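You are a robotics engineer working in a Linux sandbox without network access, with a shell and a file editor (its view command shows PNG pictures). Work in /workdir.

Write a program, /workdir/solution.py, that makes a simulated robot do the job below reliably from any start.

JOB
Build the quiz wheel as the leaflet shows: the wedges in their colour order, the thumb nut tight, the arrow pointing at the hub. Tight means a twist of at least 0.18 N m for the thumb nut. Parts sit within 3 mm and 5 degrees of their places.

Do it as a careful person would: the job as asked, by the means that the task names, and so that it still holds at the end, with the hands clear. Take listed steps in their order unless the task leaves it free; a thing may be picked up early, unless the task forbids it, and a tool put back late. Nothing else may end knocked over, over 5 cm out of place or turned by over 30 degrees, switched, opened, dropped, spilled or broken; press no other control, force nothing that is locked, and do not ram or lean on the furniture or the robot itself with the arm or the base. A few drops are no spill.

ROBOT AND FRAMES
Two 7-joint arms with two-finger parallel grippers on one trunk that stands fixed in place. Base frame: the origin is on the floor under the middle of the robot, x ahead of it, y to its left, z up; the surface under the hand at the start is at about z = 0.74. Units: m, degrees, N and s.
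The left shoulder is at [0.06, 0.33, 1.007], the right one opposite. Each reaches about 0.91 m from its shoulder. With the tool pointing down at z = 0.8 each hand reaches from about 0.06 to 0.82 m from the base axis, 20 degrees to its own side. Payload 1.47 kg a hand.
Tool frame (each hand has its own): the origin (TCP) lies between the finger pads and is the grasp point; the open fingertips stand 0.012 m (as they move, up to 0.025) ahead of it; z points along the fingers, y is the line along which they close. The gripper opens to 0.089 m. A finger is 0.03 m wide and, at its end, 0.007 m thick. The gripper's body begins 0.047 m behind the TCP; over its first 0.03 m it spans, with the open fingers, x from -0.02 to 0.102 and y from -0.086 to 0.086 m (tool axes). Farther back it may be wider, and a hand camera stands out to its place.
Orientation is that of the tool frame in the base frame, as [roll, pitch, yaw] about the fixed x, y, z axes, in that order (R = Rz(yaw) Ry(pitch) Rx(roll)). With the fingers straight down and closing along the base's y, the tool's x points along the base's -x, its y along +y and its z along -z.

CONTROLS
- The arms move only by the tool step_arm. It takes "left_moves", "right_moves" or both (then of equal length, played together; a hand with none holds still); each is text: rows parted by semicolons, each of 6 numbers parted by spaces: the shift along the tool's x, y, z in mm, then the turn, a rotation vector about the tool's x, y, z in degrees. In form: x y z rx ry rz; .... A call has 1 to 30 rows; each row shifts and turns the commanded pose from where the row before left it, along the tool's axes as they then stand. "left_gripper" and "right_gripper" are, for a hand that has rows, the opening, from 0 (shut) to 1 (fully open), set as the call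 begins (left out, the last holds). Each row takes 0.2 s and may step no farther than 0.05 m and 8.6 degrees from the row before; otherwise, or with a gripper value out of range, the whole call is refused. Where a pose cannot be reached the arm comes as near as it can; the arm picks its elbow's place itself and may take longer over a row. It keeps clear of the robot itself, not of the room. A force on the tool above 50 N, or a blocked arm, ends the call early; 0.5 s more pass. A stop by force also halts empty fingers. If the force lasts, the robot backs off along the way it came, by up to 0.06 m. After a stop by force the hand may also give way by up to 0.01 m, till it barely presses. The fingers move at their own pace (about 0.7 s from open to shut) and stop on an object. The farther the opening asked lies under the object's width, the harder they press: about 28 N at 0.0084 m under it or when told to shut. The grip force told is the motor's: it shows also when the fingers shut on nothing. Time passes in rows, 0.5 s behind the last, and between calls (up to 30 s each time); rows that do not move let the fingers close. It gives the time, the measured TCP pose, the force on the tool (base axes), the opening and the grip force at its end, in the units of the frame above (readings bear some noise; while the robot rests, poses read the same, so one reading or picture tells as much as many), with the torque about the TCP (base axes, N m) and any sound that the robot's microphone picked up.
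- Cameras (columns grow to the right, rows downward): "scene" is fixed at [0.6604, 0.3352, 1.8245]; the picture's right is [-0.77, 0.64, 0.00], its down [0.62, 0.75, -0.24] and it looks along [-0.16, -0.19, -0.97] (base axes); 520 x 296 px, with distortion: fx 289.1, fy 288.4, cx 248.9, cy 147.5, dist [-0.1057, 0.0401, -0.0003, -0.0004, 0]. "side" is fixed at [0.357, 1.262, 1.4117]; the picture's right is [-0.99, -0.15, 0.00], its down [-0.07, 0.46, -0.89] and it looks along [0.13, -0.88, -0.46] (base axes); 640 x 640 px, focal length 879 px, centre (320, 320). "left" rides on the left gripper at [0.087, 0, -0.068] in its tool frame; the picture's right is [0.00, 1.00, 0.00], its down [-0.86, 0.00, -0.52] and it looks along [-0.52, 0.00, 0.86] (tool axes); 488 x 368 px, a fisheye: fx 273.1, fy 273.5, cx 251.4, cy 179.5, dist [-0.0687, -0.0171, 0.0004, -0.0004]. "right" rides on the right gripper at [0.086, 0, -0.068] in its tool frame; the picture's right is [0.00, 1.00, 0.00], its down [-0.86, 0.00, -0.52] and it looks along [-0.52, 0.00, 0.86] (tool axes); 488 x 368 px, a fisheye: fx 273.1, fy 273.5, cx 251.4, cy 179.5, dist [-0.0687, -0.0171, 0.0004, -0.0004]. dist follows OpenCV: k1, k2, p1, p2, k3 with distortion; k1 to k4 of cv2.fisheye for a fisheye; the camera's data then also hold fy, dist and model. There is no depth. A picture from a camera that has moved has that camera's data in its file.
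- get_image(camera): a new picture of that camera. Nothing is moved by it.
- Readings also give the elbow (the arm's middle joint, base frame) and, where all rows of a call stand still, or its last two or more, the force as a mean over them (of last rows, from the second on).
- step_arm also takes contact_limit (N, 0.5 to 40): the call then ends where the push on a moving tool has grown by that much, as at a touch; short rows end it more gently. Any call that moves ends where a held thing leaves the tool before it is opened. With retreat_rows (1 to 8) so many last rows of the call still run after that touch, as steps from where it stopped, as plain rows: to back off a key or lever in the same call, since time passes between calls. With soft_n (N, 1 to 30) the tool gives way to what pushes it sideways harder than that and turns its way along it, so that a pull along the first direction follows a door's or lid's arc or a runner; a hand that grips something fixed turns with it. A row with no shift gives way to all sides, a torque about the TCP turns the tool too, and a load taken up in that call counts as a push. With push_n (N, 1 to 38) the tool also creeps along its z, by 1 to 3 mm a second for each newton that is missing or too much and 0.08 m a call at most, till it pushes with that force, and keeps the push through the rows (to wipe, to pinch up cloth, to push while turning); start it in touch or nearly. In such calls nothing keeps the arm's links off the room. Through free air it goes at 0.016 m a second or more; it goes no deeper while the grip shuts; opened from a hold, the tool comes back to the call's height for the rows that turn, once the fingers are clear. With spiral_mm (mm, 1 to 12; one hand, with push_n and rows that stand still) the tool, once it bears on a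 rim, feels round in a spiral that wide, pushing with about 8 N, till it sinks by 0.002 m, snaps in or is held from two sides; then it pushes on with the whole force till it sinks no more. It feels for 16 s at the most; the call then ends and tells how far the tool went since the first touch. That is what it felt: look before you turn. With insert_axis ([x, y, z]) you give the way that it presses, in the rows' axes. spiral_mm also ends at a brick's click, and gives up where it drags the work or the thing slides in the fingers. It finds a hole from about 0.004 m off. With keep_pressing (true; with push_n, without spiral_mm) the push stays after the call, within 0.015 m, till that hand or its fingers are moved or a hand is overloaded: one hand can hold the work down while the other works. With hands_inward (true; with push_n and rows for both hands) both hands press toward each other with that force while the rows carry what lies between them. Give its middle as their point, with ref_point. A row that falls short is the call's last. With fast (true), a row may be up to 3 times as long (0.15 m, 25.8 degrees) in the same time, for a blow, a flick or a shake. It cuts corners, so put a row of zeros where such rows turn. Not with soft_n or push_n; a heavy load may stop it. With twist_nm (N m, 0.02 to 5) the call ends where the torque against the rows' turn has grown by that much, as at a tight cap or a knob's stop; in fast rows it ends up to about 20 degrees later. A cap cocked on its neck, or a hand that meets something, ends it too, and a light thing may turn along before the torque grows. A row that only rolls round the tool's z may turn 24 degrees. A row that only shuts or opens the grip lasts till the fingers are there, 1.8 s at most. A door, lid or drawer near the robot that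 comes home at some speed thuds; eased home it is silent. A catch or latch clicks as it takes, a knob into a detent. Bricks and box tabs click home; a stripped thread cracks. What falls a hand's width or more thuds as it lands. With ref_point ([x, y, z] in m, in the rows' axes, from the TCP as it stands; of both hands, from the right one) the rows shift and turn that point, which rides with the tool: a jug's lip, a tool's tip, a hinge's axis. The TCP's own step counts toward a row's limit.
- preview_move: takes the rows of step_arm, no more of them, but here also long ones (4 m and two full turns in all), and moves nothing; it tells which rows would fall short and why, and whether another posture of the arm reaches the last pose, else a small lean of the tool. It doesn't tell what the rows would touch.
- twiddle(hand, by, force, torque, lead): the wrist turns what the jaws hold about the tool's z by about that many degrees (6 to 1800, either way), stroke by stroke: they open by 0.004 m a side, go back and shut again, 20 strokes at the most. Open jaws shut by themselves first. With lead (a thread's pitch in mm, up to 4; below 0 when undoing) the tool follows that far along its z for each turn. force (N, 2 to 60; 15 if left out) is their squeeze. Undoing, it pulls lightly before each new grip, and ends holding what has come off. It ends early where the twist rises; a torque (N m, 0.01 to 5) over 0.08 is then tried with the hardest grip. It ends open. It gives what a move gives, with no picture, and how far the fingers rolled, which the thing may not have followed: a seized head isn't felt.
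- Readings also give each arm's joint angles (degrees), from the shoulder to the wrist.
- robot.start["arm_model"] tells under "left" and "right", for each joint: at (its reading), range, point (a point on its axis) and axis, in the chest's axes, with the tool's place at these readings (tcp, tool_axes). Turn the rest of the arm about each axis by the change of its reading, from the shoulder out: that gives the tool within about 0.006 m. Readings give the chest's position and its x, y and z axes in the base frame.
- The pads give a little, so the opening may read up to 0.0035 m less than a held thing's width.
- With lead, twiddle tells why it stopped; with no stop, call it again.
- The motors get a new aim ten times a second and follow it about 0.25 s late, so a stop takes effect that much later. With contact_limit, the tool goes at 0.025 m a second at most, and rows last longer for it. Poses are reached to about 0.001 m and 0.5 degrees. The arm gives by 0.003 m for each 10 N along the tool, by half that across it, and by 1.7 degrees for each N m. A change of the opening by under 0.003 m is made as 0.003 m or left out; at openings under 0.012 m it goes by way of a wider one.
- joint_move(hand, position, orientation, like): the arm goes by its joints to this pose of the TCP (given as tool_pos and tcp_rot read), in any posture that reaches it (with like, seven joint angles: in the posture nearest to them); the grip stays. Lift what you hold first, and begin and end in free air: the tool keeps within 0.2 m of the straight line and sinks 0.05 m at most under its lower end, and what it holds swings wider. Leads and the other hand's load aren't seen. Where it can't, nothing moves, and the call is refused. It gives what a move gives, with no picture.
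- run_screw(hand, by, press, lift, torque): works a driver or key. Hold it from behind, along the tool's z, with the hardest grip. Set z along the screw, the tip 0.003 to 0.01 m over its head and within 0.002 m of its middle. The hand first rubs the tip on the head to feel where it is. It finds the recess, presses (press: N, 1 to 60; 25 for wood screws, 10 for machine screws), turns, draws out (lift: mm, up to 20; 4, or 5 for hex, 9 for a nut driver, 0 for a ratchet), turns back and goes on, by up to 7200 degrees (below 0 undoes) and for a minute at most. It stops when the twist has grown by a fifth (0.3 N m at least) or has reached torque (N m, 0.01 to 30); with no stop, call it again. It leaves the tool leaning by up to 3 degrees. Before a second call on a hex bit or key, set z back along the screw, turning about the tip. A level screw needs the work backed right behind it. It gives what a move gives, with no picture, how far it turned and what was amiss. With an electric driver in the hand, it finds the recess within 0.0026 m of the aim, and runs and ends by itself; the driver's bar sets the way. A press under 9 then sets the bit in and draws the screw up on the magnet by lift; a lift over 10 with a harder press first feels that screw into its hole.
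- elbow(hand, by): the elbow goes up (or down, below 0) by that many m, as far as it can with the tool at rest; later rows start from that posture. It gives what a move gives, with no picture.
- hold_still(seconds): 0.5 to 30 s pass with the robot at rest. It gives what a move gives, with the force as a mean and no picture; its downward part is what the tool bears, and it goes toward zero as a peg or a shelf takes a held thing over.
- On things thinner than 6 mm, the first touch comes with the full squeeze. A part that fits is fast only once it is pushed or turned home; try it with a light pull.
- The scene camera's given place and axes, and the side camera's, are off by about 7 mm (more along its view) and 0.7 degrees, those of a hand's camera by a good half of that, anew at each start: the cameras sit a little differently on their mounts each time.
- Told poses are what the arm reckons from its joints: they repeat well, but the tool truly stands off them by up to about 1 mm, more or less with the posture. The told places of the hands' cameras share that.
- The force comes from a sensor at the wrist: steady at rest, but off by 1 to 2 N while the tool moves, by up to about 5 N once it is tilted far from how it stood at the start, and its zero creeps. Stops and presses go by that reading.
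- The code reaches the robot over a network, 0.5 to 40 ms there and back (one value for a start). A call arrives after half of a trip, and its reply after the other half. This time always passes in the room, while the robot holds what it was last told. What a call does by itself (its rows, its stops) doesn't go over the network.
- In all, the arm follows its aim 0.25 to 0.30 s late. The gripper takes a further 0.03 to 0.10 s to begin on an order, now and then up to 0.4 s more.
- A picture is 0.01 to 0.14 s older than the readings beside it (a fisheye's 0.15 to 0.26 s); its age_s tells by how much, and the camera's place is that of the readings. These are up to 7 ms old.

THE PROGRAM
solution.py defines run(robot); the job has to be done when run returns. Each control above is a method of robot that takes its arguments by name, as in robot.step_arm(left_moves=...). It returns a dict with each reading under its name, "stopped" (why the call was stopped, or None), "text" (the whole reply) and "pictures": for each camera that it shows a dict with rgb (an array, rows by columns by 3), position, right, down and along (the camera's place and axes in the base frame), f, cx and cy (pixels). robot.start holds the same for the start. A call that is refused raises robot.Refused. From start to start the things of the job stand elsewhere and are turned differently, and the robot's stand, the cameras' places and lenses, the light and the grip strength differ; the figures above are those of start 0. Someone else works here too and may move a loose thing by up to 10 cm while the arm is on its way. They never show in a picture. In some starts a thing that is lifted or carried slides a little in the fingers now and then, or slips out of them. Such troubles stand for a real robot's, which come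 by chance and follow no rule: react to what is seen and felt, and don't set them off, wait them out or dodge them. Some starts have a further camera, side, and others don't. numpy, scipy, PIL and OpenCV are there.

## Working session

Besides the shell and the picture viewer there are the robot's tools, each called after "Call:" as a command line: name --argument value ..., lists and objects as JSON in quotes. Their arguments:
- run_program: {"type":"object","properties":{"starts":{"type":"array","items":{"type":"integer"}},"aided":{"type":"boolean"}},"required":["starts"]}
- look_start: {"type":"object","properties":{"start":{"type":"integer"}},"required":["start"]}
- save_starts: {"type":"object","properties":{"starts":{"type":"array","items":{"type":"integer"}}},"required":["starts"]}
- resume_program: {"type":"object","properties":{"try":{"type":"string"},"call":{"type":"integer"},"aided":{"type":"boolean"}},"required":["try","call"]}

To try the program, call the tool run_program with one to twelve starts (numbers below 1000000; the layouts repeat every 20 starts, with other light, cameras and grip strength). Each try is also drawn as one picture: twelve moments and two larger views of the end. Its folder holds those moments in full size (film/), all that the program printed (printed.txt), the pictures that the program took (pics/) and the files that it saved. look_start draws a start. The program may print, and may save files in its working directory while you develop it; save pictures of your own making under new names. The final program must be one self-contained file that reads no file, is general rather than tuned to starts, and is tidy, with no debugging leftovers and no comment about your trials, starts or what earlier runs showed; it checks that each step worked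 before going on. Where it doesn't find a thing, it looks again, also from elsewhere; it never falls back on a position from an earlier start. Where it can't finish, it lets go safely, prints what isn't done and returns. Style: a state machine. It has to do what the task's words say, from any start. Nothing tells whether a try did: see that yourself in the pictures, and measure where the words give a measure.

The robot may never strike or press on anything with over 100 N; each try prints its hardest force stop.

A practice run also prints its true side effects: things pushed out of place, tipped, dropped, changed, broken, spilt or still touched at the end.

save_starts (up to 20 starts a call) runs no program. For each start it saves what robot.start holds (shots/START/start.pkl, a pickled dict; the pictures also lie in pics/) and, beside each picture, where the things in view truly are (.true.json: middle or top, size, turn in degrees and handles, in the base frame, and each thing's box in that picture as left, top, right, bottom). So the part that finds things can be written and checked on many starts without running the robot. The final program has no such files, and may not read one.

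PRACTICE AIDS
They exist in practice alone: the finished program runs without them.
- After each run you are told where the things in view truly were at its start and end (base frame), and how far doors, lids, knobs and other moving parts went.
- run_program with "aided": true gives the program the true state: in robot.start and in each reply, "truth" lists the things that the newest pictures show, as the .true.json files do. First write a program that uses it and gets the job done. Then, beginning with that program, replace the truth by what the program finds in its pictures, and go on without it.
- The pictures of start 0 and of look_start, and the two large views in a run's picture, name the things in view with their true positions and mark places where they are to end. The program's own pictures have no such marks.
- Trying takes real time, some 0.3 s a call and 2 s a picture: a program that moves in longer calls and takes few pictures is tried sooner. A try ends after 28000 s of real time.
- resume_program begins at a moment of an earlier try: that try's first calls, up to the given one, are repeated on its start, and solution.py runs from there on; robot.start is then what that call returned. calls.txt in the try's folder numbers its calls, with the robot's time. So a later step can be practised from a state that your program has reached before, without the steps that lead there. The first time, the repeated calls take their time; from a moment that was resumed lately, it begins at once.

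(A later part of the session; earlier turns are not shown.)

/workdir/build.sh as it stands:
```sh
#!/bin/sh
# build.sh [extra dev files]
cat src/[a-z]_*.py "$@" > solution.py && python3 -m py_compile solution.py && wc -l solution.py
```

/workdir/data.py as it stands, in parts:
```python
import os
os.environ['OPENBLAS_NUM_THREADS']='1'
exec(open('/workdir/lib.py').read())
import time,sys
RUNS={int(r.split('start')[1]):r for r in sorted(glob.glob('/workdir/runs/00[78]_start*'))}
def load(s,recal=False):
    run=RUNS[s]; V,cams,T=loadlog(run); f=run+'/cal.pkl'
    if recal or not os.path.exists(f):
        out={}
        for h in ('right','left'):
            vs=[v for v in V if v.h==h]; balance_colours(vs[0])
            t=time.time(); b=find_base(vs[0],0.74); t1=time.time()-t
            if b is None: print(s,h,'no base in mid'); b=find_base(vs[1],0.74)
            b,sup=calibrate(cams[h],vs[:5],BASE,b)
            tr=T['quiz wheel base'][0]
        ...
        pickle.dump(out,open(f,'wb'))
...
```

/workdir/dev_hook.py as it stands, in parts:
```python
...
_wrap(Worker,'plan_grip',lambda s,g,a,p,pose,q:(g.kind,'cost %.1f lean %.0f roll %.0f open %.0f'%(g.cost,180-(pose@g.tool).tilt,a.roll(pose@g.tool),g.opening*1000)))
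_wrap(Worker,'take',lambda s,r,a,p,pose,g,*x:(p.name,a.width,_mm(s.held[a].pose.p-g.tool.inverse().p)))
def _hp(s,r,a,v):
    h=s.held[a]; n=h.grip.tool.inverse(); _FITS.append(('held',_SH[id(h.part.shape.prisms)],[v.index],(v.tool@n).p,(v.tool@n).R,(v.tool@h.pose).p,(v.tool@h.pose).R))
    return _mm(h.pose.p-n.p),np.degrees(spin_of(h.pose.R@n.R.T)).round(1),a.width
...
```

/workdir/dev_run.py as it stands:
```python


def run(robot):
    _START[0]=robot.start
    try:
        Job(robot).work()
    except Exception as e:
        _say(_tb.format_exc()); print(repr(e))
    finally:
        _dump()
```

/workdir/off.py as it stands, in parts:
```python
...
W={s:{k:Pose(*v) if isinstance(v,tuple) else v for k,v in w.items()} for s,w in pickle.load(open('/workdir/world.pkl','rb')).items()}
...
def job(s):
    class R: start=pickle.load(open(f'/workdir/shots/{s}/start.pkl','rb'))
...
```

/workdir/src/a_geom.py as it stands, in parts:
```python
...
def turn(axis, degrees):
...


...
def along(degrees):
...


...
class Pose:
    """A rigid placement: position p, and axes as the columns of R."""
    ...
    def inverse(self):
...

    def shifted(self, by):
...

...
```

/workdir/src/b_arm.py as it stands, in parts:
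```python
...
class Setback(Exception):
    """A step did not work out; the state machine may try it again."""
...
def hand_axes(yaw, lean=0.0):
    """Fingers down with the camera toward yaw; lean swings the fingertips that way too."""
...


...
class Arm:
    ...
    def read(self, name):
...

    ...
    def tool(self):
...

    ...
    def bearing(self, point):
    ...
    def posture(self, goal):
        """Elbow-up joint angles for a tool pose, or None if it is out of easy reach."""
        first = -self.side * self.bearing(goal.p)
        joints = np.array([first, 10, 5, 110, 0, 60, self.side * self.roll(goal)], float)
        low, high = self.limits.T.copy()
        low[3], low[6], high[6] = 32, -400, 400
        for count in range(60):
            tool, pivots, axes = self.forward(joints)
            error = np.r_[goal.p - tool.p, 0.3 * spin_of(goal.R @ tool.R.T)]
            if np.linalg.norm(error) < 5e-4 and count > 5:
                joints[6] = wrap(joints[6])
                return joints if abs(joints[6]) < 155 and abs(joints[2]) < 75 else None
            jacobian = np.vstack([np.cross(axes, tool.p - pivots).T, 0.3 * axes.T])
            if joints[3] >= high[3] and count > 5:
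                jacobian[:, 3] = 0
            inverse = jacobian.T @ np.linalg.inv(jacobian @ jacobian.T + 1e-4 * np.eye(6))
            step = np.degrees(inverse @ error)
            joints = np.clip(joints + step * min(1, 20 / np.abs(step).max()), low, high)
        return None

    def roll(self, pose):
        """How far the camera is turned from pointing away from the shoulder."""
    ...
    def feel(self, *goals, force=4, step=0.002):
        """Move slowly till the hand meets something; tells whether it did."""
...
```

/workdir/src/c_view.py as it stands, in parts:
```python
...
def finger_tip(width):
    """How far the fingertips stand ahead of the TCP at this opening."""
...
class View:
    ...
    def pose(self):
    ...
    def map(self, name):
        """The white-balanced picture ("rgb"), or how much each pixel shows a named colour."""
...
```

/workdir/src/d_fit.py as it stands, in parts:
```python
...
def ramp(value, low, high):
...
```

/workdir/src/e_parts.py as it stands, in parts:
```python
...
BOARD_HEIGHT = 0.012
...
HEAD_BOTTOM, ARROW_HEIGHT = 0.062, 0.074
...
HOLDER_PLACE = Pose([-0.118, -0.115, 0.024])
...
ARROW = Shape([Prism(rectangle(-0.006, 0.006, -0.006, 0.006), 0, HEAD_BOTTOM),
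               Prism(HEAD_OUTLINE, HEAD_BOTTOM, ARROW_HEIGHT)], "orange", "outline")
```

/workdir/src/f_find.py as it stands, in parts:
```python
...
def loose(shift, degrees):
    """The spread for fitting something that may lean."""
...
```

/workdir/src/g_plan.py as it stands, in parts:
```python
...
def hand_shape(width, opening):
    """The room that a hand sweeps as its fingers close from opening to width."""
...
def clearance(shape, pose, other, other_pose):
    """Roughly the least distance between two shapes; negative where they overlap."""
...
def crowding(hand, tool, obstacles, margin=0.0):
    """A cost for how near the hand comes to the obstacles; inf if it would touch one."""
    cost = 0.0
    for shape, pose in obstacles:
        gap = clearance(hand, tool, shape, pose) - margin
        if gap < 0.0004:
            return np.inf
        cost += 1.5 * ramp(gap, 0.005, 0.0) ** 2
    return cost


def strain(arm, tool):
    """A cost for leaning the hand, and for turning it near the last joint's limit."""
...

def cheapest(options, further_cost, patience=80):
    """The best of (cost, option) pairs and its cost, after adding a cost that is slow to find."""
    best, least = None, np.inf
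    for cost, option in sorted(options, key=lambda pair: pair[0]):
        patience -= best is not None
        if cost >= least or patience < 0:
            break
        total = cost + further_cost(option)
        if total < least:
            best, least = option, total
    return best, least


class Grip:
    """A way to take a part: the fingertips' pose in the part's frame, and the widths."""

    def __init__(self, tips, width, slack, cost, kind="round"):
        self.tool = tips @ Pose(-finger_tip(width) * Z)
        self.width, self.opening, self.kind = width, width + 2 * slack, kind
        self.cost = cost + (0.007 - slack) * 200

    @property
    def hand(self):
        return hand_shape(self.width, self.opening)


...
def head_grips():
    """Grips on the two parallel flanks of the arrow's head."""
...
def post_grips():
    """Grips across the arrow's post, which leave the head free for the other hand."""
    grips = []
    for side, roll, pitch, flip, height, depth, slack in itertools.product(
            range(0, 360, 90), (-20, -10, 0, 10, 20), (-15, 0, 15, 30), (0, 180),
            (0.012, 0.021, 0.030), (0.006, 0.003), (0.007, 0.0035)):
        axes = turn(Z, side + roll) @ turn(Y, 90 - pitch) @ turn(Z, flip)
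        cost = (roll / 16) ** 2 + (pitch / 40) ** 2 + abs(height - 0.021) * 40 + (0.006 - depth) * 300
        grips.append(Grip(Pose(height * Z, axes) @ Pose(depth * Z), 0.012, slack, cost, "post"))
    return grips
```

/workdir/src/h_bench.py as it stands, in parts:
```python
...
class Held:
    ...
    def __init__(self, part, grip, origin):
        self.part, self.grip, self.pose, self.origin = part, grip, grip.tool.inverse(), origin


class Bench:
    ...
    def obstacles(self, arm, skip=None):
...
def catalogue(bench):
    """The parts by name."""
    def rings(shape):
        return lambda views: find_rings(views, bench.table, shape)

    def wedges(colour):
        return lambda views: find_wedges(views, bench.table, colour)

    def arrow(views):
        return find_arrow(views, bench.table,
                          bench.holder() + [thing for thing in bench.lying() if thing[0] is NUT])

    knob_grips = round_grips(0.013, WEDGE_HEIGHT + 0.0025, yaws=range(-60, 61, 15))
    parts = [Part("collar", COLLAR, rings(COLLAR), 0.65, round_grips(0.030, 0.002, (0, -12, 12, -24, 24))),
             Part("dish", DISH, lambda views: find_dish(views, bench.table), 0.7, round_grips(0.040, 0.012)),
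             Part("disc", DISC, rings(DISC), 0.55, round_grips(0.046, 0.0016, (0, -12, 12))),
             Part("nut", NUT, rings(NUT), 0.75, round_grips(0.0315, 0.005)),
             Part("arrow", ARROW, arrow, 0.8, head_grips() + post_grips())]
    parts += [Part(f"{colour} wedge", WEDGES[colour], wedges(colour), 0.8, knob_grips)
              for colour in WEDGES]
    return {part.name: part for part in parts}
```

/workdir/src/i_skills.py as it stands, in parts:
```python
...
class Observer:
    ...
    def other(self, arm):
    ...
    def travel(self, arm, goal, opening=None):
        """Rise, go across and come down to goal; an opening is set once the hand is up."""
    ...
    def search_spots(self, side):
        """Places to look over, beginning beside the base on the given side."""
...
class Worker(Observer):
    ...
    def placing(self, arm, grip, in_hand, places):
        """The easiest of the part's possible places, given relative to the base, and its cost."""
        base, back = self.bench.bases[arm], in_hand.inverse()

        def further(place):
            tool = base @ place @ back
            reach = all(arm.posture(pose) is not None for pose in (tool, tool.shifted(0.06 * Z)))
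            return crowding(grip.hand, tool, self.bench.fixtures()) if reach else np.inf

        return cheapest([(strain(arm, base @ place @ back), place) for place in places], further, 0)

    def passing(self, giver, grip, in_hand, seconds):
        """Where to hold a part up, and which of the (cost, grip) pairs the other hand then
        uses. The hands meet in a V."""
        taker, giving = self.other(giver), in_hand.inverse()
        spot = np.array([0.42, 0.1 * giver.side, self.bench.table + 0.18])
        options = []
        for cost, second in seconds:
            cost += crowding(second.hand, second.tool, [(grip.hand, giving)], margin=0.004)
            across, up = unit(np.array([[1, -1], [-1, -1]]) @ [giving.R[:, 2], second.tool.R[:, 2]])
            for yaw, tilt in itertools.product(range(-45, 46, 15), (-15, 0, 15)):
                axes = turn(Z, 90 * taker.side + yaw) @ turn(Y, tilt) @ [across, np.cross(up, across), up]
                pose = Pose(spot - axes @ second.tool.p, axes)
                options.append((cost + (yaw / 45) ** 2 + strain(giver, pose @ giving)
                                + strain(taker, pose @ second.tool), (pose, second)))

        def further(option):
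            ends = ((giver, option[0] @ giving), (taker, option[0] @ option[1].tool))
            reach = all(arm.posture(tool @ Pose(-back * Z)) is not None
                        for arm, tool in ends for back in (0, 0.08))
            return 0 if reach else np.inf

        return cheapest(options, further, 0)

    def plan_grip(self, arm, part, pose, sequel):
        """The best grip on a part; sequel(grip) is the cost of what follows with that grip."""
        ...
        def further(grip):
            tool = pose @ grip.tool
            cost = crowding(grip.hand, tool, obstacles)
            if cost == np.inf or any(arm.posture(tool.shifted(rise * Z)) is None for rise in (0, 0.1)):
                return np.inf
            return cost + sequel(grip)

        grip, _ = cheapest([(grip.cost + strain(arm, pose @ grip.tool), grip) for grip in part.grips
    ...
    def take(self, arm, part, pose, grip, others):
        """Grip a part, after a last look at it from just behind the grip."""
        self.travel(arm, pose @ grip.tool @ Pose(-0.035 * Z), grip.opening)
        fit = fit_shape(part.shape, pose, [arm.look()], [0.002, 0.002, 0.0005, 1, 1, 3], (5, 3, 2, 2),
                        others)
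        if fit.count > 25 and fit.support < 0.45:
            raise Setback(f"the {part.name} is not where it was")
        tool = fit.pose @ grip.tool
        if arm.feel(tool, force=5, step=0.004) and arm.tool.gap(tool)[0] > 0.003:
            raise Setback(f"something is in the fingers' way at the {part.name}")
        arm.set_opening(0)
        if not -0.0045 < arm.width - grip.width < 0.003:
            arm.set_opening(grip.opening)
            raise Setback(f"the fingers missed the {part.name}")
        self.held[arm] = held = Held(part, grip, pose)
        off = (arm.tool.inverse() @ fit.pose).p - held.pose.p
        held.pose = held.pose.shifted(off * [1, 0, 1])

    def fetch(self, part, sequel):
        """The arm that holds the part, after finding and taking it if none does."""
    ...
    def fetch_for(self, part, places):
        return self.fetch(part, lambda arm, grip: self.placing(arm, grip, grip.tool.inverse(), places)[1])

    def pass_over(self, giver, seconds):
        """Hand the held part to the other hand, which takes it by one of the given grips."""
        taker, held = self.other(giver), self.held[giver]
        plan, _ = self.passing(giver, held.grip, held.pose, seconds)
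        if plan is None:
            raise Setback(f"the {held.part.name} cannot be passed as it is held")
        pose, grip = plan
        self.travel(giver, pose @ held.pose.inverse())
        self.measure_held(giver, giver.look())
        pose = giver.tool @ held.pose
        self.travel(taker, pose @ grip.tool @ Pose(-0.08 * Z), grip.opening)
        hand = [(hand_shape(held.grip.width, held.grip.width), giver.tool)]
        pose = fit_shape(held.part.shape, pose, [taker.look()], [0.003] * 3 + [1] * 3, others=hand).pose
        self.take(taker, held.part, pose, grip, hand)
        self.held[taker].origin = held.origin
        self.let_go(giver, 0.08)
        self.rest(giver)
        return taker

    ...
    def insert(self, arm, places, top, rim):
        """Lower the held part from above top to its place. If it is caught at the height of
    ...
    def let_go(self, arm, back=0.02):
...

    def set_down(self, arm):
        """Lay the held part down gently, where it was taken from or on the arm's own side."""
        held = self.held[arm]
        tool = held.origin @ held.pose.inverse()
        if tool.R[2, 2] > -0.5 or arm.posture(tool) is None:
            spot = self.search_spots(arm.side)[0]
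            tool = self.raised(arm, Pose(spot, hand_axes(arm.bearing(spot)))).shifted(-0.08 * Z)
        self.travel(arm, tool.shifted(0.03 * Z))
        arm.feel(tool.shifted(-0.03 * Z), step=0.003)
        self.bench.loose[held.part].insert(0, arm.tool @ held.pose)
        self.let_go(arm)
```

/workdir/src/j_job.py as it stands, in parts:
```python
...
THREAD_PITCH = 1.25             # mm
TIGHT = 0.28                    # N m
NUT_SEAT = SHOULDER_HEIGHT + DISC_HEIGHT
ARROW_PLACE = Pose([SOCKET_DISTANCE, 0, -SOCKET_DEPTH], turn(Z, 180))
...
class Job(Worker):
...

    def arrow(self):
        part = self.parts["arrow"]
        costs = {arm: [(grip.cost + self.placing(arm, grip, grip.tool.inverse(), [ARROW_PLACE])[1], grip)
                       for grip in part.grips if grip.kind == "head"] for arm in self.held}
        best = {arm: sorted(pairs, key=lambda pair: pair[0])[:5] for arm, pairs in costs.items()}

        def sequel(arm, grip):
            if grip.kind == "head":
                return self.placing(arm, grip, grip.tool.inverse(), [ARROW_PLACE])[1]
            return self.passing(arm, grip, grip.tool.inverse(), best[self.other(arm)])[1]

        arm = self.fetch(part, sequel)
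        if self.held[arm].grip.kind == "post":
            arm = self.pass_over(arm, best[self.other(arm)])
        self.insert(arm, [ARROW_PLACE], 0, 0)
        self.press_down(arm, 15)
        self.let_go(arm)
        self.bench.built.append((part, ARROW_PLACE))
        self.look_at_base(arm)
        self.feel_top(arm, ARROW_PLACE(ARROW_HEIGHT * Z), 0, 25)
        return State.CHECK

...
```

```bash
cd /workdir && cat > t15.py <<'EOF'
exec(open('off.py').read())
for s in map(int,sys.argv[1:]):
    j=job(s); arm=j.right; part=j.parts['arrow']; pose=W[s]['arrow pointer']; j.bench.loose={part:[pose]}
    print(s,pose.p,'z',pose.R[:,2],'x',pose.R[:,0],'holder',(j.bench.board@HOLDER_PLACE).p,'board',j.bench.board.p)
    obs=j.bench.obstacles(arm,skip=pose); H=head_grips()[8]
    for g in part.grips:
        T=pose@g.tool
        if T.R[2,2]>-0.5 or g.opening>g.width+0.008: continue
        c=[clearance(g.hand,T,*o) for o in obs]
        if min(c)>0.0003: print(' ',round(arm.roll(T)),round(180-T.tilt),'cam %.2f'%g.tool.R[2,0],g.tool.R[:,2],round(g.tool([0,0,finger_tip(g.width)])[2]*1000),(np.array(c)*1000).round(1),arm.posture(T) is not None,round(1000*clearance(g.hand,g.tool,H.hand,H.tool)))
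EOF
python3 t15.py 10 16 | head -70
```

```text
10 [ 0.23 -0.27  0.75] z [ 0.71 -0.62  0.33] x [-0.52 -0.78 -0.35] holder [ 0.29 -0.36  0.78] board [ 0.41 -0.25  0.75]
  127 4 cam -0.97 [ 0.33  0.91 -0.26] 29 [11.6 30.  30.   1.4 15.5 28.7] False 1
  -53 4 cam 0.97 [ 0.33  0.91 -0.26] 29 [11.6 30.  30.   1.4 15.5 28.7] False -13
  121 19 cam -1.00 [0.34 0.94 0.  ] 12 [ 2.8 30.  30.   1.6 19.8 30. ] False 24
  123 19 cam -1.00 [0.34 0.94 0.  ] 21 [ 5.8 30.  30.   0.4 15.8 30. ] False 15
  125 19 cam -1.00 [0.34 0.94 0.  ] 30 [ 8.7 30.  30.   0.5 15.8 30. ] False 9
  -59 19 cam 1.00 [0.34 0.94 0.  ] 12 [ 2.8 30.  30.   1.6 19.8 30. ] False 4
  -57 19 cam 1.00 [0.34 0.94 0.  ] 21 [ 5.8 30.  30.   0.4 15.8 30. ] False 4
  -55 19 cam 1.00 [0.34 0.94 0.  ] 30 [ 8.7 30.  30.   0.5 15.8 30. ] False 4
  119 34 cam -0.97 [0.33 0.91 0.26] 13 [ 0.4 30.  30.   3.  19.  30. ] False 24
  121 34 cam -0.97 [0.33 0.91 0.26] 22 [ 3.3 30.  30.   1.7 16.  30. ] False 17
  -61 34 cam 0.97 [0.33 0.91 0.26] 13 [ 0.4 30.  30.   3.  19.  30. ] False 24
  -59 34 cam 0.97 [0.33 0.91 0.26] 22 [ 3.3 30.  30.   1.7 16.  30. ] False 17
  -60 49 cam 0.87 [0.3  0.81 0.5 ] 23 [ 1.2 30.  30.   2.6 17.5 30. ] False 20
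  126 12 cam -0.97 [ 0.17  0.95 -0.26] 11 [ 3.1 30.  30.   2.  21.5 30. ] False 13
  128 12 cam -0.97 [ 0.17  0.95 -0.26] 20 [ 6.  30.  30.   0.9 14.9 30. ] False 7
  130 12 cam -0.97 [ 0.17  0.95 -0.26] 29 [ 8.9 30.  30.   1.6 13.2 28.6] False 0
  -54 12 cam 0.97 [ 0.17  0.95 -0.26] 11 [ 3.1 30.  30.   2.  21.5 30. ] False -15
  -52 12 cam 0.97 [ 0.17  0.95 -0.26] 20 [ 6.  30.  30.   0.9 14.9 30. ] False -14
  -50 12 cam 0.97 [ 0.17  0.95 -0.26] 29 [ 8.9 30.  30.   1.6 13.2 28.6] False -12
  126 22 cam -1.00 [0.17 0.98 0.  ] 21 [ 0.3 30.  30.   0.3 14.4 30. ] True 15
  125 22 cam -1.00 [0.17 0.98 0.  ] 21 [ 3.1 30.  30.   3.2 15.  30. ] True 15
  128 22 cam -1.00 [0.17 0.98 0.  ] 30 [ 6.1 30.  30.   3.  14.4 30. ] True 9
  -54 22 cam 1.00 [0.17 0.98 0.  ] 21 [ 0.3 30.  30.   0.3 14.4 30. ] False 2
  -55 22 cam 1.00 [0.17 0.98 0.  ] 21 [ 3.1 30.  30.   3.2 15.  30. ] False 5
  -52 22 cam 1.00 [0.17 0.98 0.  ] 30 [ 6.1 30.  30.   3.  14.4 30. ] False 5
  122 36 cam -0.97 [0.17 0.95 0.26] 22 [ 0.7 30.  30.   3.8 16.  30. ] True 18
  125 36 cam -0.97 [0.17 0.95 0.26] 31 [ 3.7 30.  30.   2.1 15.4 30. ] True 11
  -58 36 cam 0.97 [0.17 0.95 0.26] 22 [ 0.7 30.  30.   3.8 16.  30. ] True 18
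  -55 36 cam 0.97 [0.17 0.95 0.26] 31 [ 3.7 30.  30.   2.1 15.4 30. ] False 11
  -58 50 cam 0.87 [0.15 0.85 0.5 ] 32 [ 1.4 30.  30.   0.5 16.7 30. ] False 13
  130 21 cam -0.97 [ 0.    0.97 -0.26] 11 [ 0.4 30.  30.   2.6 23.3 30. ] True 13
  132 21 cam -0.97 [ 0.    0.97 -0.26] 20 [ 3.4 30.  30.   1.6 15.9 30. ] True 9
  134 21 cam -0.97 [ 0.    0.97 -0.26] 29 [ 6.3 30.  30.   0.6 11.8 27.9] True 1
  -50 21 cam 0.97 [ 0.    0.97 -0.26] 11 [ 0.4 30.  30.   2.6 23.3 30. ] True -19
  -48 21 cam 0.97 [ 0.    0.97 -0.26] 20 [ 3.4 30.  30.   1.6 15.9 30. ] True -15
  -46 21 cam 0.97 [ 0.    0.97 -0.26] 29 [ 6.3 30.  30.   0.6 11.8 27.9] True -9
  128 28 cam -1.00 [0. 1. 0.] 21 [ 0.7 30.  30.   3.9 16.  30. ] False 17
  130 28 cam -1.00 [0. 1. 0.] 30 [ 1.  30.  30.   0.8 12.8 30. ] True 9
  130 28 cam -1.00 [0. 1. 0.] 30 [ 3.6 30.  30.   2.5 14.2 30. ] True 9
  -52 28 cam 1.00 [0. 1. 0.] 21 [ 0.7 30.  30.   3.9 16.  30. ] False 8
  -50 28 cam 1.00 [0. 1. 0.] 30 [ 1.  30.  30.   0.8 12.8 30. ] True 5
  -50 28 cam 1.00 [0. 1. 0.] 30 [ 3.6 30.  30.   2.5 14.2 30. ] True 8
  126 40 cam -0.97 [0.   0.97 0.26] 31 [ 1.3 30.  30.   3.9 18.6 30. ] True 12
  -54 40 cam 0.97 [0.   0.97 0.26] 31 [ 1.3 30.  30.   3.9 18.6 30. ] True 12
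  136 30 cam -0.97 [-0.17  0.95 -0.26] 20 [ 0.9 30.  30.   2.7 17.8 30. ] True 7
  -44 30 cam 0.97 [-0.17  0.95 -0.26] 20 [ 0.9 30.  30.   2.7 17.8 26.5] True -14
  133 36 cam -1.00 [-0.17  0.98  0.  ] 30 [ 1.4 30.  30.   1.4 19.2 30. ] False 9
  -47 36 cam 1.00 [-0.17  0.98  0.  ] 30 [ 1.4 30.  30.   1.4 19.2 30. ] False 6
16 [ 0.28 -0.37  0.75] z [0.83 0.46 0.33] x [-0.35  0.87 -0.35] holder [ 0.29 -0.31  0.78] board [ 0.41 -0.19  0.75]
  -128 46 cam -0.97 [ 0.91 -0.33 -0.26] 29 [ 0.5 30.  30.   1.5 30.  12.4] True 2
  52 46 cam 0.97 [ 0.91 -0.33 -0.26] 29 [ 0.5 30.  30.   1.5 30.  12.4] True 0
```

```bash
cd /workdir && python3 - <<'EOF'
s=open('src/g_plan.py').read()
s=s.replace('''    """A way to take a part: the fingertips' pose in the part's frame, and the widths."""

    def __init__(self, tips, width, slack, cost, kind="round"):
        self.tool = tips @ Pose(-finger_tip(width) * Z)
''','''    """A way to take a part: the fingertips' pose in the part's frame, and the widths. The
    closing pads turn the part about its z by twist degrees; in_hand is its pose after that."""

    def __init__(self, tips, width, slack, cost, kind="round", twist=0):
        self.tool = tips @ Pose(-finger_tip(width) * Z)
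        self.in_hand = self.tool.inverse() @ Pose(R=turn(Z, twist))
''')
s=s.replace('''0.012, slack, cost, "post"))
    return grips
''','''0.012, slack, cost, "post", roll))
    return grips


def point_grips():
    """Grips on both faces of the arrow's point, good only for moving it out of a tight spot."""
    return [Grip(Pose([x, 0, HEAD_BOTTOM + 0.006], turn(Z, side) @ turn(X, 90) @ turn(Z, flip))
                 @ Pose(depth * Z), 0.012, slack, (0.006 - depth) * 200 + abs(x - 0.021) * 100, "point")
            for side, flip, x, depth, slack in itertools.product(
                range(0, 360, 15), (0, 180), (0.016, 0.021, 0.026), (0.006, 0.002), (0.007, 0.0035))]
''')
open('src/g_plan.py','w').write(s)
s=open('src/h_bench.py').read()
s=s.replace("head_grips() + post_grips())","head_grips() + post_grips() + point_grips())").replace("part, grip, grip.tool.inverse(), origin","part, grip, grip.in_hand, origin")
open('src/h_bench.py','w').write(s)
s=open('src/b_arm.py').read()
s=s.replace("return joints if abs(joints[6]) < 155 and abs(joints[2]) < 75 else None","easy = abs(joints[2]) < 75 and joints[5] > 15 and abs(joints[6]) < 155\n                return joints if easy else None")
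open('src/b_arm.py','w').write(s)
s=open('src/i_skills.py').read()
s=s.replace("itertools.product(range(-45, 46, 15), (-15, 0, 15))","itertools.product(range(-45, 46, 15), range(-30, 31, 10))")
s=s.replace('''            reach = all(arm.posture(tool @ Pose(-back * Z)) is not None
                        for arm, tool in ends for back in (0, 0.08))
            return 0 if reach else np.inf

        return cheapest(options, further, 0)''','''            cost = 0.0
            for (arm, tool), back in itertools.product(ends, (0, 0.08)):
                joints = arm.posture(tool @ Pose(-back * Z))
                if joints is None:
                    return np.inf
                cost += ramp(joints[5], 35, 15)
            return cost

        return cheapest(options, further, 8)''')
s=s.replace('''            if cost == np.inf or any(arm.posture(tool.shifted(rise * Z)) is None for rise in (0, 0.1)):
                return np.inf
            return cost + sequel(grip)
''','''            apart = hand_shape(grip.width + 0.003, grip.opening)
            if (cost == np.inf or clearance(apart, tool, part.shape, pose) < -0.001
                    or any(arm.posture(tool.shifted(rise * Z)) is None for rise in (0, 0.08))):
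                return np.inf
            return cost + sequel(grip)
''')
s=s.replace('''        off = (arm.tool.inverse() @ fit.pose).p - held.pose.p
''','''        off = (arm.tool.inverse() @ fit.pose).p - grip.tool.inverse().p
''')
s=s.replace("self.placing(arm, grip, grip.tool.inverse(), places)","self.placing(arm, grip, grip.in_hand, places)")
s=s[:s.index("    def set_down(self, arm):")]+'''    def set_down(self, arm):
        """Lay the held part down gently where it was taken from. The arrow goes to the middle
        of the emptied board on this arm's side, with its foot away from the arm."""
        held = self.held[arm]
        pose = held.origin
        if held.part.shape is ARROW:
            spot = self.search_spots(arm.side)[0] + (BOARD_HEIGHT + 0.01) * Z
            tool = Pose(R=held.grip.tool.R.T if held.grip.kind == "head" else pose.R @ held.pose.R.T)
            poses = [Pose(spot, turn(Z, yaw) @ (tool @ held.pose).R) for yaw in range(0, 360, 20)]
            pose = min(poses, key=lambda pose: 3 * strain(arm, pose @ held.pose.inverse())
                       + pose.R[:, 2] @ along(arm.bearing(spot)))
        tool = pose @ held.pose.inverse()
        self.travel(arm, tool.shifted(0.025 * Z))
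        arm.feel(tool.shifted(-0.03 * Z), step=0.003)
        self.bench.loose[held.part].insert(0, arm.tool @ held.pose)
        self.let_go(arm)
'''
s=s.replace('''            tool = Pose(R=held.grip.tool.R.T if held.grip.kind == "head" else pose.R @ held.pose.R.T)
            poses = [Pose(spot, turn(Z, yaw) @ (tool @ held.pose).R) for yaw in range(0, 360, 20)]
''','''            poses = [Pose(spot, hand_axes(yaw) @ held.pose.R) for yaw in range(0, 360, 20)]
''')
s=s.replace('''        self.held[taker].origin = held.origin
''','')
open('src/i_skills.py','w').write(s)
s=open('src/j_job.py').read()
a=s.index("    def arrow(self):"); b=s.index("        self.insert(arm, [ARROW_PLACE]")
s=s[:a]+'''    def arrow(self):
        """The arrow goes in held by its head; one that lies is taken by its post and passed."""
        part = self.parts["arrow"]
        heads = {arm: {grip: self.placing(arm, grip, grip.in_hand, [ARROW_PLACE])[1]
                       for grip in part.grips if grip.kind == "head"} for arm in self.held}
        seconds = {self.other(arm): sorted(((grip.cost + cost, grip) for grip, cost in costs.items()),
                                           key=lambda pair: pair[0])[:4] for arm, costs in heads.items()}

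        def sequel(arm, grip):
            if grip.kind == "post":
                return min(self.passing(arm, grip, grip.in_hand, seconds[arm])[1], REGRIP_COST)
            return min(heads[arm].get(grip, np.inf), REGRIP_COST)

        arm = self.fetch(part, sequel)
        if sequel(arm, self.held[arm].grip) == REGRIP_COST:
            self.set_down(arm)
            raise Setback("the arrow had to be moved before it can be gripped well")
        if self.held[arm].grip.kind == "post":
            arm = self.pass_over(arm, seconds[arm])
'''+s[b:]
s=s.replace("TIGHT = 0.28 ","REGRIP_COST = 12\nTIGHT = 0.28 ")
open('src/j_job.py','w').write(s)
s=open('dev_hook.py').read()
s=s.replace("g.tool.inverse().p","g.in_hand.p").replace("n=h.grip.tool.inverse()","n=h.grip.in_hand")
open('dev_hook.py','w').write(s)
EOF
cat > t14.py <<'EOF'
exec(open('off.py').read())
for s in W:
    self=j=job(s); part=j.parts['arrow']; pose=W[s]['arrow pointer']; j.bench.loose={part:[pose]}; t=time.time()
    heads = {arm: {grip: self.placing(arm, grip, grip.in_hand, [ARROW_PLACE])[1] for grip in part.grips if grip.kind == "head"} for arm in self.held}
    seconds = {self.other(arm): sorted(((grip.cost + cost, grip) for grip, cost in costs.items()), key=lambda pair: pair[0])[:4] for arm, costs in heads.items()}
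    def sequel(grip,arm=j.right):
        if grip.kind == "post": return min(self.passing(arm, grip, grip.in_hand, seconds[arm])[1], REGRIP_COST)
        return min(heads[arm].get(grip, np.inf), REGRIP_COST)
    try: g=j.plan_grip(j.right,part,pose,sequel)
    except Setback as e: print(s,e); continue
    T=pose@g.tool
    print(s,'tilt %.0f'%pose.tilt,g.kind,'cost %.1f seq %.1f lean %.0f roll %.0f open %.0f'%(g.cost,sequel(g),180-T.tilt,j.right.roll(T),(g.opening-g.width)*1000),'cam.z %.2f appr'%g.tool.R[2,0],g.tool.R[:,2],'z %.0f'%(g.tool([0,0,finger_tip(g.width)])[2]*1000),'%.1fs'%(time.time()-t),end=' ')
    if g.kind=='post' and sequel(g)<12:
        (p,g2),c=j.passing(j.right,g,g.in_hand,seconds[j.right])
        print('| clear %.0f'%(1000*clearance(g.hand,g.in_hand.inverse(),g2.hand,g2.tool)),g2.tool.R[:,0],j.right.posture(p@g.in_hand.inverse()).round()[4:],j.left.posture(p@g2.tool).round()[4:],'leans %.0f %.0f'%(180-(p@g.in_hand.inverse()).tilt,180-(p@g2.tool).tilt),end='')
    print()
EOF
./build.sh dev_hook.py dev_run.py && python3 t14.py
```

```text
1765 solution.py
0 tilt 100 point cost 1.3 seq 12.0 lean 13 roll -67 open 14 cam.z 0.00 appr [0.5  0.87 0.  ] z 68 3.9s 
1 tilt 96 point cost 0.8 seq 12.0 lean 9 roll -49 open 14 cam.z 0.00 appr [0.26 0.97 0.  ] z 68 2.3s 
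2 tilt 59 head cost 1.0 seq 12.0 lean 19 roll -11 open 14 cam.z 0.64 appr [ 0.64  0.   -0.77] z 59 3.0s 
3 tilt 2 head cost 0.0 seq 0.0 lean 2 roll -75 open 14 cam.z 0.00 appr [ 0.  0. -1.] z 56 2.2s 
4 tilt 28 head cost 0.0 seq 0.0 lean 28 roll -132 open 14 cam.z 0.00 appr [ 0.  0. -1.] z 56 2.8s 
5 tilt 83 post cost 1.4 seq 4.9 lean 14 roll 2 open 14 cam.z -0.97 appr [ 0.17  0.95 -0.26] z 20 7.4s | clear 9 [-1.  0.  0.] [54. 65. 46.] [  28.   25. -140.] leans 48 28
7 tilt 1 head cost 0.0 seq 0.0 lean 1 roll -78 open 14 cam.z 0.00 appr [ 0.  0. -1.] z 56 2.5s 
8 tilt 72 post cost 1.0 seq 4.9 lean 21 roll 46 open 14 cam.z -0.97 appr [ 0.    0.97 -0.26] z 20 12.2s | clear 9 [-1.  0.  0.] [54. 65. 45.] [  28.   25. -140.] leans 48 28
10 tilt 71 point cost 2.0 seq 12.0 lean 21 roll 44 open 7 cam.z 0.00 appr [0.5  0.87 0.  ] z 68 3.2s 
11 tilt 1 head cost 0.0 seq 0.0 lean 1 roll -81 open 14 cam.z 0.00 appr [ 0.  0. -1.] z 56 2.6s 
12 tilt 96 point cost 0.8 seq 12.0 lean 10 roll -65 open 14 cam.z 0.00 appr [0.5  0.87 0.  ] z 68 2.0s 
15 tilt 89 point cost 1.5 seq 12.0 lean 15 roll 5 open 7 cam.z 0.00 appr [0.26 0.97 0.  ] z 68 3.2s 
16 tilt 71 post cost 3.7 seq 5.1 lean 46 roll -128 open 7 cam.z -0.97 appr [ 0.91 -0.33 -0.26] z 29 2.9s | clear 5 [-1.  0.  0.] [51. 48. 65.] [ 54.  31. -89.] leans 37 37
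17 tilt 97 point cost 0.8 seq 12.0 lean 11 roll -49 open 14 cam.z 0.00 appr [0.5  0.87 0.  ] z 68 1.7s 
```

```bash
cd /workdir && python3 - <<'EOF'
s=open('src/g_plan.py').read()
s=s.replace('''def cheapest(options, further_cost, patience=80):
    """The best of (cost, option) pairs and its cost, after adding a cost that is slow to find."""
    best, least = None, np.inf
    for cost, option in sorted(options, key=lambda pair: pair[0]):
        patience -= best is not None
        if cost >= least or patience < 0:
            break
        total = cost + further_cost(option)
''','''def cheapest(options, further_cost, patience=30):
    """The best of (cost, option) pairs and its cost, after adding a cost that is slow to find.
    The search ends after so many options that are possible at all."""
    best, least = None, np.inf
    for cost, option in sorted(options, key=lambda pair: pair[0]):
        if cost >= least or patience == 0:
            break
        total = cost + further_cost(option)
        patience -= total < np.inf
''')
s=s.replace("0.012, slack, (0.006 - depth) * 200 + abs(x - 0.021) * 100, \"point\")","0.012, slack, 6 - depth * 200 + abs(x - 0.021) * 100, \"point\")")
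open('src/g_plan.py','w').write(s)
s=open('src/i_skills.py').read()
s=s.replace("for place in places], further, 0)","for place in places], further, 1)")
open('src/i_skills.py','w').write(s)
EOF
./build.sh dev_hook.py dev_run.py && python3 t14.py
```

```text
1766 solution.py
0 tilt 100 post cost 2.5 seq 5.3 lean 49 roll 28 open 14 cam.z -1.00 appr [0.94 0.34 0.  ] z 21 10.4s | clear 18 [-1.  0.  0.] [59. 54. 54.] [  71.   32. -105.] leans 45 45
1 tilt 96 post cost 2.8 seq 6.4 lean 6 roll 39 open 14 cam.z -1.00 appr [0.34 0.94 0.  ] z 30 10.3s | clear 9 [-1.  0.  0.] [46. 49. 70.] [ 88.  38. 148.] leans 35 55
2 tilt 59 post cost 1.8 seq 5.4 lean 19 roll 163 open 14 cam.z -0.97 appr [ 0.95 -0.17 -0.26] z 29 7.0s | clear 6 [-0.98  0.    0.17] [57. 51. 59.] [  65.   31. -100.] leans 42 42
3 tilt 2 head cost 0.0 seq 0.0 lean 2 roll -75 open 14 cam.z 0.00 appr [ 0.  0. -1.] z 56 2.4s 
4 tilt 28 head cost 0.0 seq 0.0 lean 28 roll -132 open 14 cam.z 0.00 appr [ 0.  0. -1.] z 56 3.2s 
5 tilt 83 post cost 1.4 seq 4.9 lean 14 roll 2 open 14 cam.z -0.97 appr [ 0.17  0.95 -0.26] z 20 25.8s | clear 9 [-1.  0.  0.] [54. 65. 46.] [  28.   25. -140.] leans 48 28
7 tilt 1 head cost 0.0 seq 0.0 lean 1 roll -78 open 14 cam.z 0.00 appr [ 0.  0. -1.] z 56 2.3s 
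8 tilt 72 post cost 1.0 seq 4.9 lean 21 roll 46 open 14 cam.z -0.97 appr [ 0.    0.97 -0.26] z 20 28.2s | clear 9 [-1.  0.  0.] [54. 65. 45.] [  28.   25. -140.] leans 48 28
10 tilt 71 point cost 6.8 seq 12.0 lean 21 roll 44 open 7 cam.z 0.00 appr [0.5  0.87 0.  ] z 68 8.2s 
11 tilt 1 head cost 0.0 seq 0.0 lean 1 roll -81 open 14 cam.z 0.00 appr [ 0.  0. -1.] z 56 2.4s 
12 tilt 96 post cost 2.8 seq 6.4 lean 6 roll 24 open 14 cam.z -1.00 appr [0.34 0.94 0.  ] z 30 7.7s | clear 9 [-1.  0.  0.] [46. 49. 70.] [ 88.  38. 147.] leans 35 55
15 tilt 89 post cost 2.5 seq 5.9 lean 10 roll 101 open 14 cam.z 1.00 appr [0.34 0.94 0.  ] z 21 12.8s | clear 8 [-1.  0.  0.] [  46.   49. -112.] [ 88.  38. 147.] leans 35 55
16 tilt 71 post cost 3.7 seq 5.1 lean 46 roll -128 open 7 cam.z -0.97 appr [ 0.91 -0.33 -0.26] z 29 4.2s | clear 5 [-1.  0.  0.] [51. 48. 65.] [ 54.  31. -89.] leans 37 37
17 tilt 97 post cost 3.5 seq 5.3 lean 7 roll 37 open 7 cam.z -1.00 appr [0.34 0.94 0.  ] z 12 6.6s | clear 21 [ 0.98  0.   -0.17] [59. 55. 43.] [ 71.  32. -15.] leans 45 45
```

Call:
run_program --starts '[0,3,6,12]' --aided true

```text
start 0: the program ran to its end; ended at 390 s after 257 calls; force stops 0; side effects: none; picture: runs/012_start0/film.png
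truly, at the start (base frame, m): quiz wheel base middle [0.564, 0.043, 0.782], turned -88.0 degrees; bearing collar middle [0.557, -0.099, 0.758], turned -115.0 degrees; wheel dish middle [0.62, -0.241, 0.767], turned 89.0 degrees; blue wedge middle [0.657, 0.338, 0.761], turned -92.0 degrees; yellow wedge middle [0.685, 0.195, 0.761], turned 22.0 degrees; red wedge middle [0.461, 0.238, 0.761], turned -98.0 degrees; green wedge middle [0.461, 0.338, 0.761], turned -84.0 degrees; blue wedge middle [0.559, 0.338, 0.761], turned -99.0 degrees; yellow wedge middle [0.559, 0.238, 0.761], turned -93.0 degrees; red wedge middle [0.606, 0.499, 0.76], turned -64.0 degrees; green wedge middle [0.453, 0.481, 0.761], turned 46.0 degrees; hub disc middle [0.621, -0.087, 0.756], turned -79.0 degrees; arrow pointer middle [0.431, -0.375, 0.755], turned -56.0 degrees; thumb nut middle [0.483, -0.321, 0.76], turned -40.0 degrees; wheel parts board middle [0.58, -0.24, 0.758], turned -91.0 degrees; wedge board middle [0.56, 0.338, 0.744], turned -90.0 degrees
truly, at the end (base frame, m): quiz wheel base middle [0.564, 0.042, 0.782], turned -88.0 degrees; bearing collar middle [0.549, 0.042, 0.768], turned -71.0 degrees; wheel dish middle [0.549, 0.042, 0.789], turned 110.0 degrees; blue wedge middle [0.657, 0.338, 0.761], turned -92.0 degrees; yellow wedge middle [0.685, 0.195, 0.761], turned 22.0 degrees; red wedge middle [0.461, 0.238, 0.761], turned -98.0 degrees; green wedge middle [0.59, 0.083, 0.792], turned -44.0 degrees; blue wedge middle [0.559, 0.338, 0.761], turned -99.0 degrees; yellow wedge middle [0.559, 0.238, 0.761], turned -93.0 degrees; red wedge middle [0.549, 0.099, 0.792], turned 0.0 degrees; green wedge middle [0.453, 0.481, 0.761], turned 46.0 degrees; hub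 disc middle [0.621, -0.087, 0.756], turned -79.0 degrees; arrow pointer middle [0.431, -0.375, 0.755], turned -56.0 degrees; thumb nut middle [0.483, -0.321, 0.76], turned -40.0 degrees; wedge board middle [0.56, 0.338, 0.744], turned -90.0 degrees; quiz wheel leaflet middle [0.89, 0.175, 0.873], turned -95.0 degrees
Setback while trying to put the dish on the axle: right hand: the arm fell short.
Setback while trying to lay the wedges in their colour order: right hand: the arm fell short.
Setback while trying to lay the wedges in their colour order: the red wedge does not lie flat in the dish.
Setback while trying to lay the wedges in their colour order: there is no way to grip the yellow wedge as it lies.
Setback while trying to lay the wedges in their colour order: there is no way to grip the yellow wedge as it lies.
Setback while trying to lay the wedges in their colour order: there is no way to grip the yellow wedge as it lies.
Setback while trying to lay the wedges in their colour order: there is no way to grip the yellow wedge as it lies.
Setback while trying to lay the wedges in their colour order: there is no way to grip the yellow wedge as it lies.
Setback while trying to lay the wedges in their colour order: there is no way to grip the yellow wedge as it lies.

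start 3: the program ran to its end; ended at 267 s after 164 calls; force stops 0; side effects: none; picture: runs/012_start3/film.png
truly, at the start (base frame, m): quiz wheel base middle [0.516, -0.058, 0.782], turned -91.0 degrees; bearing collar middle [0.509, -0.185, 0.754], turned -99.0 degrees; wheel dish middle [0.595, -0.348, 0.767], turned 87.0 degrees; blue wedge middle [0.657, 0.245, 0.761], turned -87.0 degrees; yellow wedge middle [0.666, 0.146, 0.761], turned -86.0 degrees; red wedge middle [0.446, 0.111, 0.761], turned 122.0 degrees; green wedge middle [0.462, 0.228, 0.761], turned -79.0 degrees; blue wedge middle [0.559, 0.237, 0.761], turned -94.0 degrees; yellow wedge middle [0.568, 0.137, 0.761], turned -88.0 degrees; red wedge middle [0.555, 0.41, 0.758], turned -149.0 degrees; green wedge middle [0.454, 0.374, 0.761], turned -165.0 degrees; hub disc middle [0.589, -0.205, 0.756], turned 70.0 degrees; arrow pointer middle [0.432, -0.436, 0.791], turned 177.0 degrees; thumb nut middle [0.457, -0.354, 0.76], turned -58.0 degrees; wedge board middle [0.56, 0.237, 0.744], turned -85.0 degrees; wheel parts board middle [0.555, -0.345, 0.758], turned -93.0 degrees
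truly, at the end (base frame, m): quiz wheel base middle [0.608, -0.077, 0.782], turned -92.0 degrees; bearing collar middle [0.509, -0.185, 0.754], turned -99.0 degrees; wheel dish middle [0.595, -0.348, 0.767], turned 87.0 degrees; blue wedge middle [0.657, 0.245, 0.761], turned -87.0 degrees; yellow wedge middle [0.666, 0.146, 0.761], turned -86.0 degrees; red wedge middle [0.446, 0.111, 0.761], turned 122.0 degrees; green wedge middle [0.462, 0.228, 0.761], turned -79.0 degrees; blue wedge middle [0.559, 0.237, 0.761], turned -94.0 degrees; yellow wedge middle [0.568, 0.137, 0.761], turned -88.0 degrees; red wedge middle [0.555, 0.41, 0.758], turned -149.0 degrees; green wedge middle [0.454, 0.374, 0.761], turned -165.0 degrees; hub disc middle [0.589, -0.205, 0.756], turned 70.0 degrees; arrow pointer middle [0.432, -0.436, 0.791], turned 177.0 degrees; thumb nut middle [0.457, -0.354, 0.76], turned -58.0 degrees; wheel parts board middle [0.555, -0.345, 0.758], turned -93.0 degrees; wedge board middle [0.56, 0.237, 0.744], turned -85.0 degrees
Setback while trying to find the base and the parts: the views of the base do not agree.
Setback while trying to put the collar on the axle: there is no way to grip the collar as it lies.
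Setback while trying to put the collar on the axle: there is no way to grip the collar as it lies.
Setback while trying to put the collar on the axle: there is no way to grip the collar as it lies.
Setback while trying to put the collar on the axle: there is no way to grip the collar as it lies.
Setback while trying to put the collar on the axle: there is no way to grip the collar as it lies.
Setback while trying to put the collar on the axle: there is no way to grip the collar as it lies.

start 6: the program ran to its end; ended at 462 s after 287 calls; force stops 0; side effects: wheel wedge yellow2 is still touched; picture: runs/012_start6/film.png
truly, at the start (base frame, m): quiz wheel base middle [0.503, -0.003, 0.782], turned -93.0 degrees; bearing collar middle [0.4, -0.132, 0.753], turned 66.0 degrees; wheel dish middle [0.55, -0.292, 0.767], turned 90.0 degrees; blue wedge middle [0.6, 0.278, 0.761], turned -96.0 degrees; yellow wedge middle [0.593, 0.179, 0.761], turned -95.0 degrees; red wedge middle [0.357, 0.2, 0.761], turned 176.0 degrees; green wedge middle [0.405, 0.293, 0.761], turned -89.0 degrees; blue wedge middle [0.502, 0.286, 0.761], turned -104.0 degrees; yellow wedge middle [0.495, 0.186, 0.761], turned -97.0 degrees; red wedge middle [0.516, 0.424, 0.761], turned -133.0 degrees; green wedge middle [0.395, 0.433, 0.761], turned -150.0 degrees; hub disc middle [0.392, -0.252, 0.756], turned 90.0 degrees; arrow pointer middle [0.36, -0.453, 0.754], turned 69.0 degrees; thumb nut middle [0.392, -0.322, 0.76], turned 90.0 degrees; wheel parts board middle [0.51, -0.292, 0.758], turned -90.0 degrees; wedge board middle [0.503, 0.285, 0.744], turned -94.0 degrees
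truly, at the end (base frame, m): quiz wheel base middle [0.503, -0.003, 0.782], turned -93.0 degrees; bearing collar middle [0.488, -0.003, 0.768], turned 39.0 degrees; wheel dish middle [0.488, -0.002, 0.789], turned 124.0 degrees; blue wedge middle [0.6, 0.278, 0.761], turned -96.0 degrees; yellow wedge middle [0.593, 0.179, 0.761], turned -95.0 degrees; red wedge middle [0.503, 0.054, 0.791], turned -14.0 degrees; green wedge middle [0.538, 0.028, 0.791], turned -59.0 degrees; blue wedge middle [0.502, 0.286, 0.761], turned -104.0 degrees; yellow wedge middle [0.46, 0.05, 0.797], turned 31.0 degrees; red wedge middle [0.516, 0.424, 0.761], turned -133.0 degrees; green wedge middle [0.395, 0.433, 0.761], turned -150.0 degrees; hub disc middle [0.392, -0.252, 0.756], turned 90.0 degrees; arrow pointer middle [0.36, -0.453, 0.754], turned 69.0 degrees; thumb nut middle [0.392, -0.322, 0.76], turned 90.0 degrees; wedge board middle [0.503, 0.285, 0.744], turned -94.0 degrees; wheel parts board middle [0.51, -0.292, 0.758], turned -90.0 degrees
Setback while trying to put the dish on the axle: right hand: the arm fell short.
Setback while trying to lay the wedges in their colour order: right hand: the arm fell short.
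Setback while trying to lay the wedges in their colour order: the yellow wedge does not go into the dish.
Setback while trying to lay the wedges in their colour order: the yellow wedge does not go into the dish.
Setback while trying to lay the wedges in their colour order: the yellow wedge does not go into the dish.
Setback while trying to lay the wedges in their colour order: the yellow wedge is not where it was.
Setback while trying to lay the wedges in their colour order: the yellow wedge does not go into the dish.
Setback while trying to lay the wedges in their colour order: the yellow wedge does not go into the dish.

start 12: the program ran to its end; ended at 457 s after 293 calls; force stops 0; side effects: none; picture: runs/012_start12/film.png
truly, at the start (base frame, m): quiz wheel base middle [0.376, -0.06, 0.782], turned -85.0 degrees; bearing collar middle [0.271, -0.217, 0.758], turned -139.0 degrees; wheel dish middle [0.453, -0.345, 0.767], turned 87.0 degrees; blue wedge middle [0.507, 0.238, 0.761], turned -92.0 degrees; yellow wedge middle [0.511, 0.12, 0.761], turned -23.0 degrees; red wedge middle [0.31, 0.118, 0.761], turned -9.0 degrees; green wedge middle [0.311, 0.238, 0.761], turned -84.0 degrees; blue wedge middle [0.409, 0.238, 0.761], turned -99.0 degrees; yellow wedge middle [0.409, 0.138, 0.761], turned -93.0 degrees; red wedge middle [0.434, 0.439, 0.753], turned 177.0 degrees; green wedge middle [0.287, 0.366, 0.761], turned -109.0 degrees; hub disc middle [0.298, -0.297, 0.756], turned 87.0 degrees; arrow pointer middle [0.253, -0.458, 0.753], turned -88.0 degrees; thumb nut middle [0.316, -0.396, 0.76], turned 167.0 degrees; wedge board middle [0.41, 0.238, 0.744], turned -90.0 degrees; wheel parts board middle [0.413, -0.343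, 0.758], turned -93.0 degrees
truly, at the end (base frame, m): quiz wheel base middle [0.377, -0.06, 0.782], turned -85.0 degrees; bearing collar middle [0.362, -0.061, 0.768], turned -91.0 degrees; wheel dish middle [0.362, -0.062, 0.789], turned 131.0 degrees; blue wedge middle [0.507, 0.238, 0.761], turned -92.0 degrees; yellow wedge middle [0.511, 0.12, 0.761], turned -23.0 degrees; red wedge middle [0.31, 0.118, 0.761], turned -9.0 degrees; green wedge middle [0.4, -0.018, 0.792], turned -40.0 degrees; blue wedge middle [0.409, 0.238, 0.761], turned -99.0 degrees; yellow wedge middle [0.409, 0.138, 0.761], turned -93.0 degrees; red wedge middle [0.434, 0.439, 0.753], turned 177.0 degrees; green wedge middle [0.287, 0.366, 0.761], turned -109.0 degrees; hub disc middle [0.298, -0.297, 0.756], turned 87.0 degrees; arrow pointer middle [0.253, -0.458, 0.753], turned -88.0 degrees; thumb nut middle [0.316, -0.396, 0.76], turned 167.0 degrees; wedge board middle [0.41, 0.238, 0.744], turned -90.0 degrees; wheel parts board middle [0.413, -0.343, 0.758], turned -93.0 degrees
Setback while trying to put the dish on the axle: right hand: the arm fell short.
Setback while trying to lay the wedges in their colour order: right hand: the arm fell short.
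Setback while trying to lay the wedges in their colour order: the green wedge does not lie flat in the dish.
Setback while trying to lay the wedges in their colour order: there is no way to grip the red wedge as it lies.
Setback while trying to lay the wedges in their colour order: there is no way to grip the red wedge as it lies.
Setback while trying to lay the wedges in their colour order: there is no way to grip the red wedge as it lies.
Setback while trying to lay the wedges in their colour order: there is no way to grip the red wedge as it lies.
Setback while trying to lay the wedges in their colour order: there is no way to grip the red wedge as it lies.
Setback while trying to lay the wedges in their colour order: there is no way to grip the red wedge as it lies.
```

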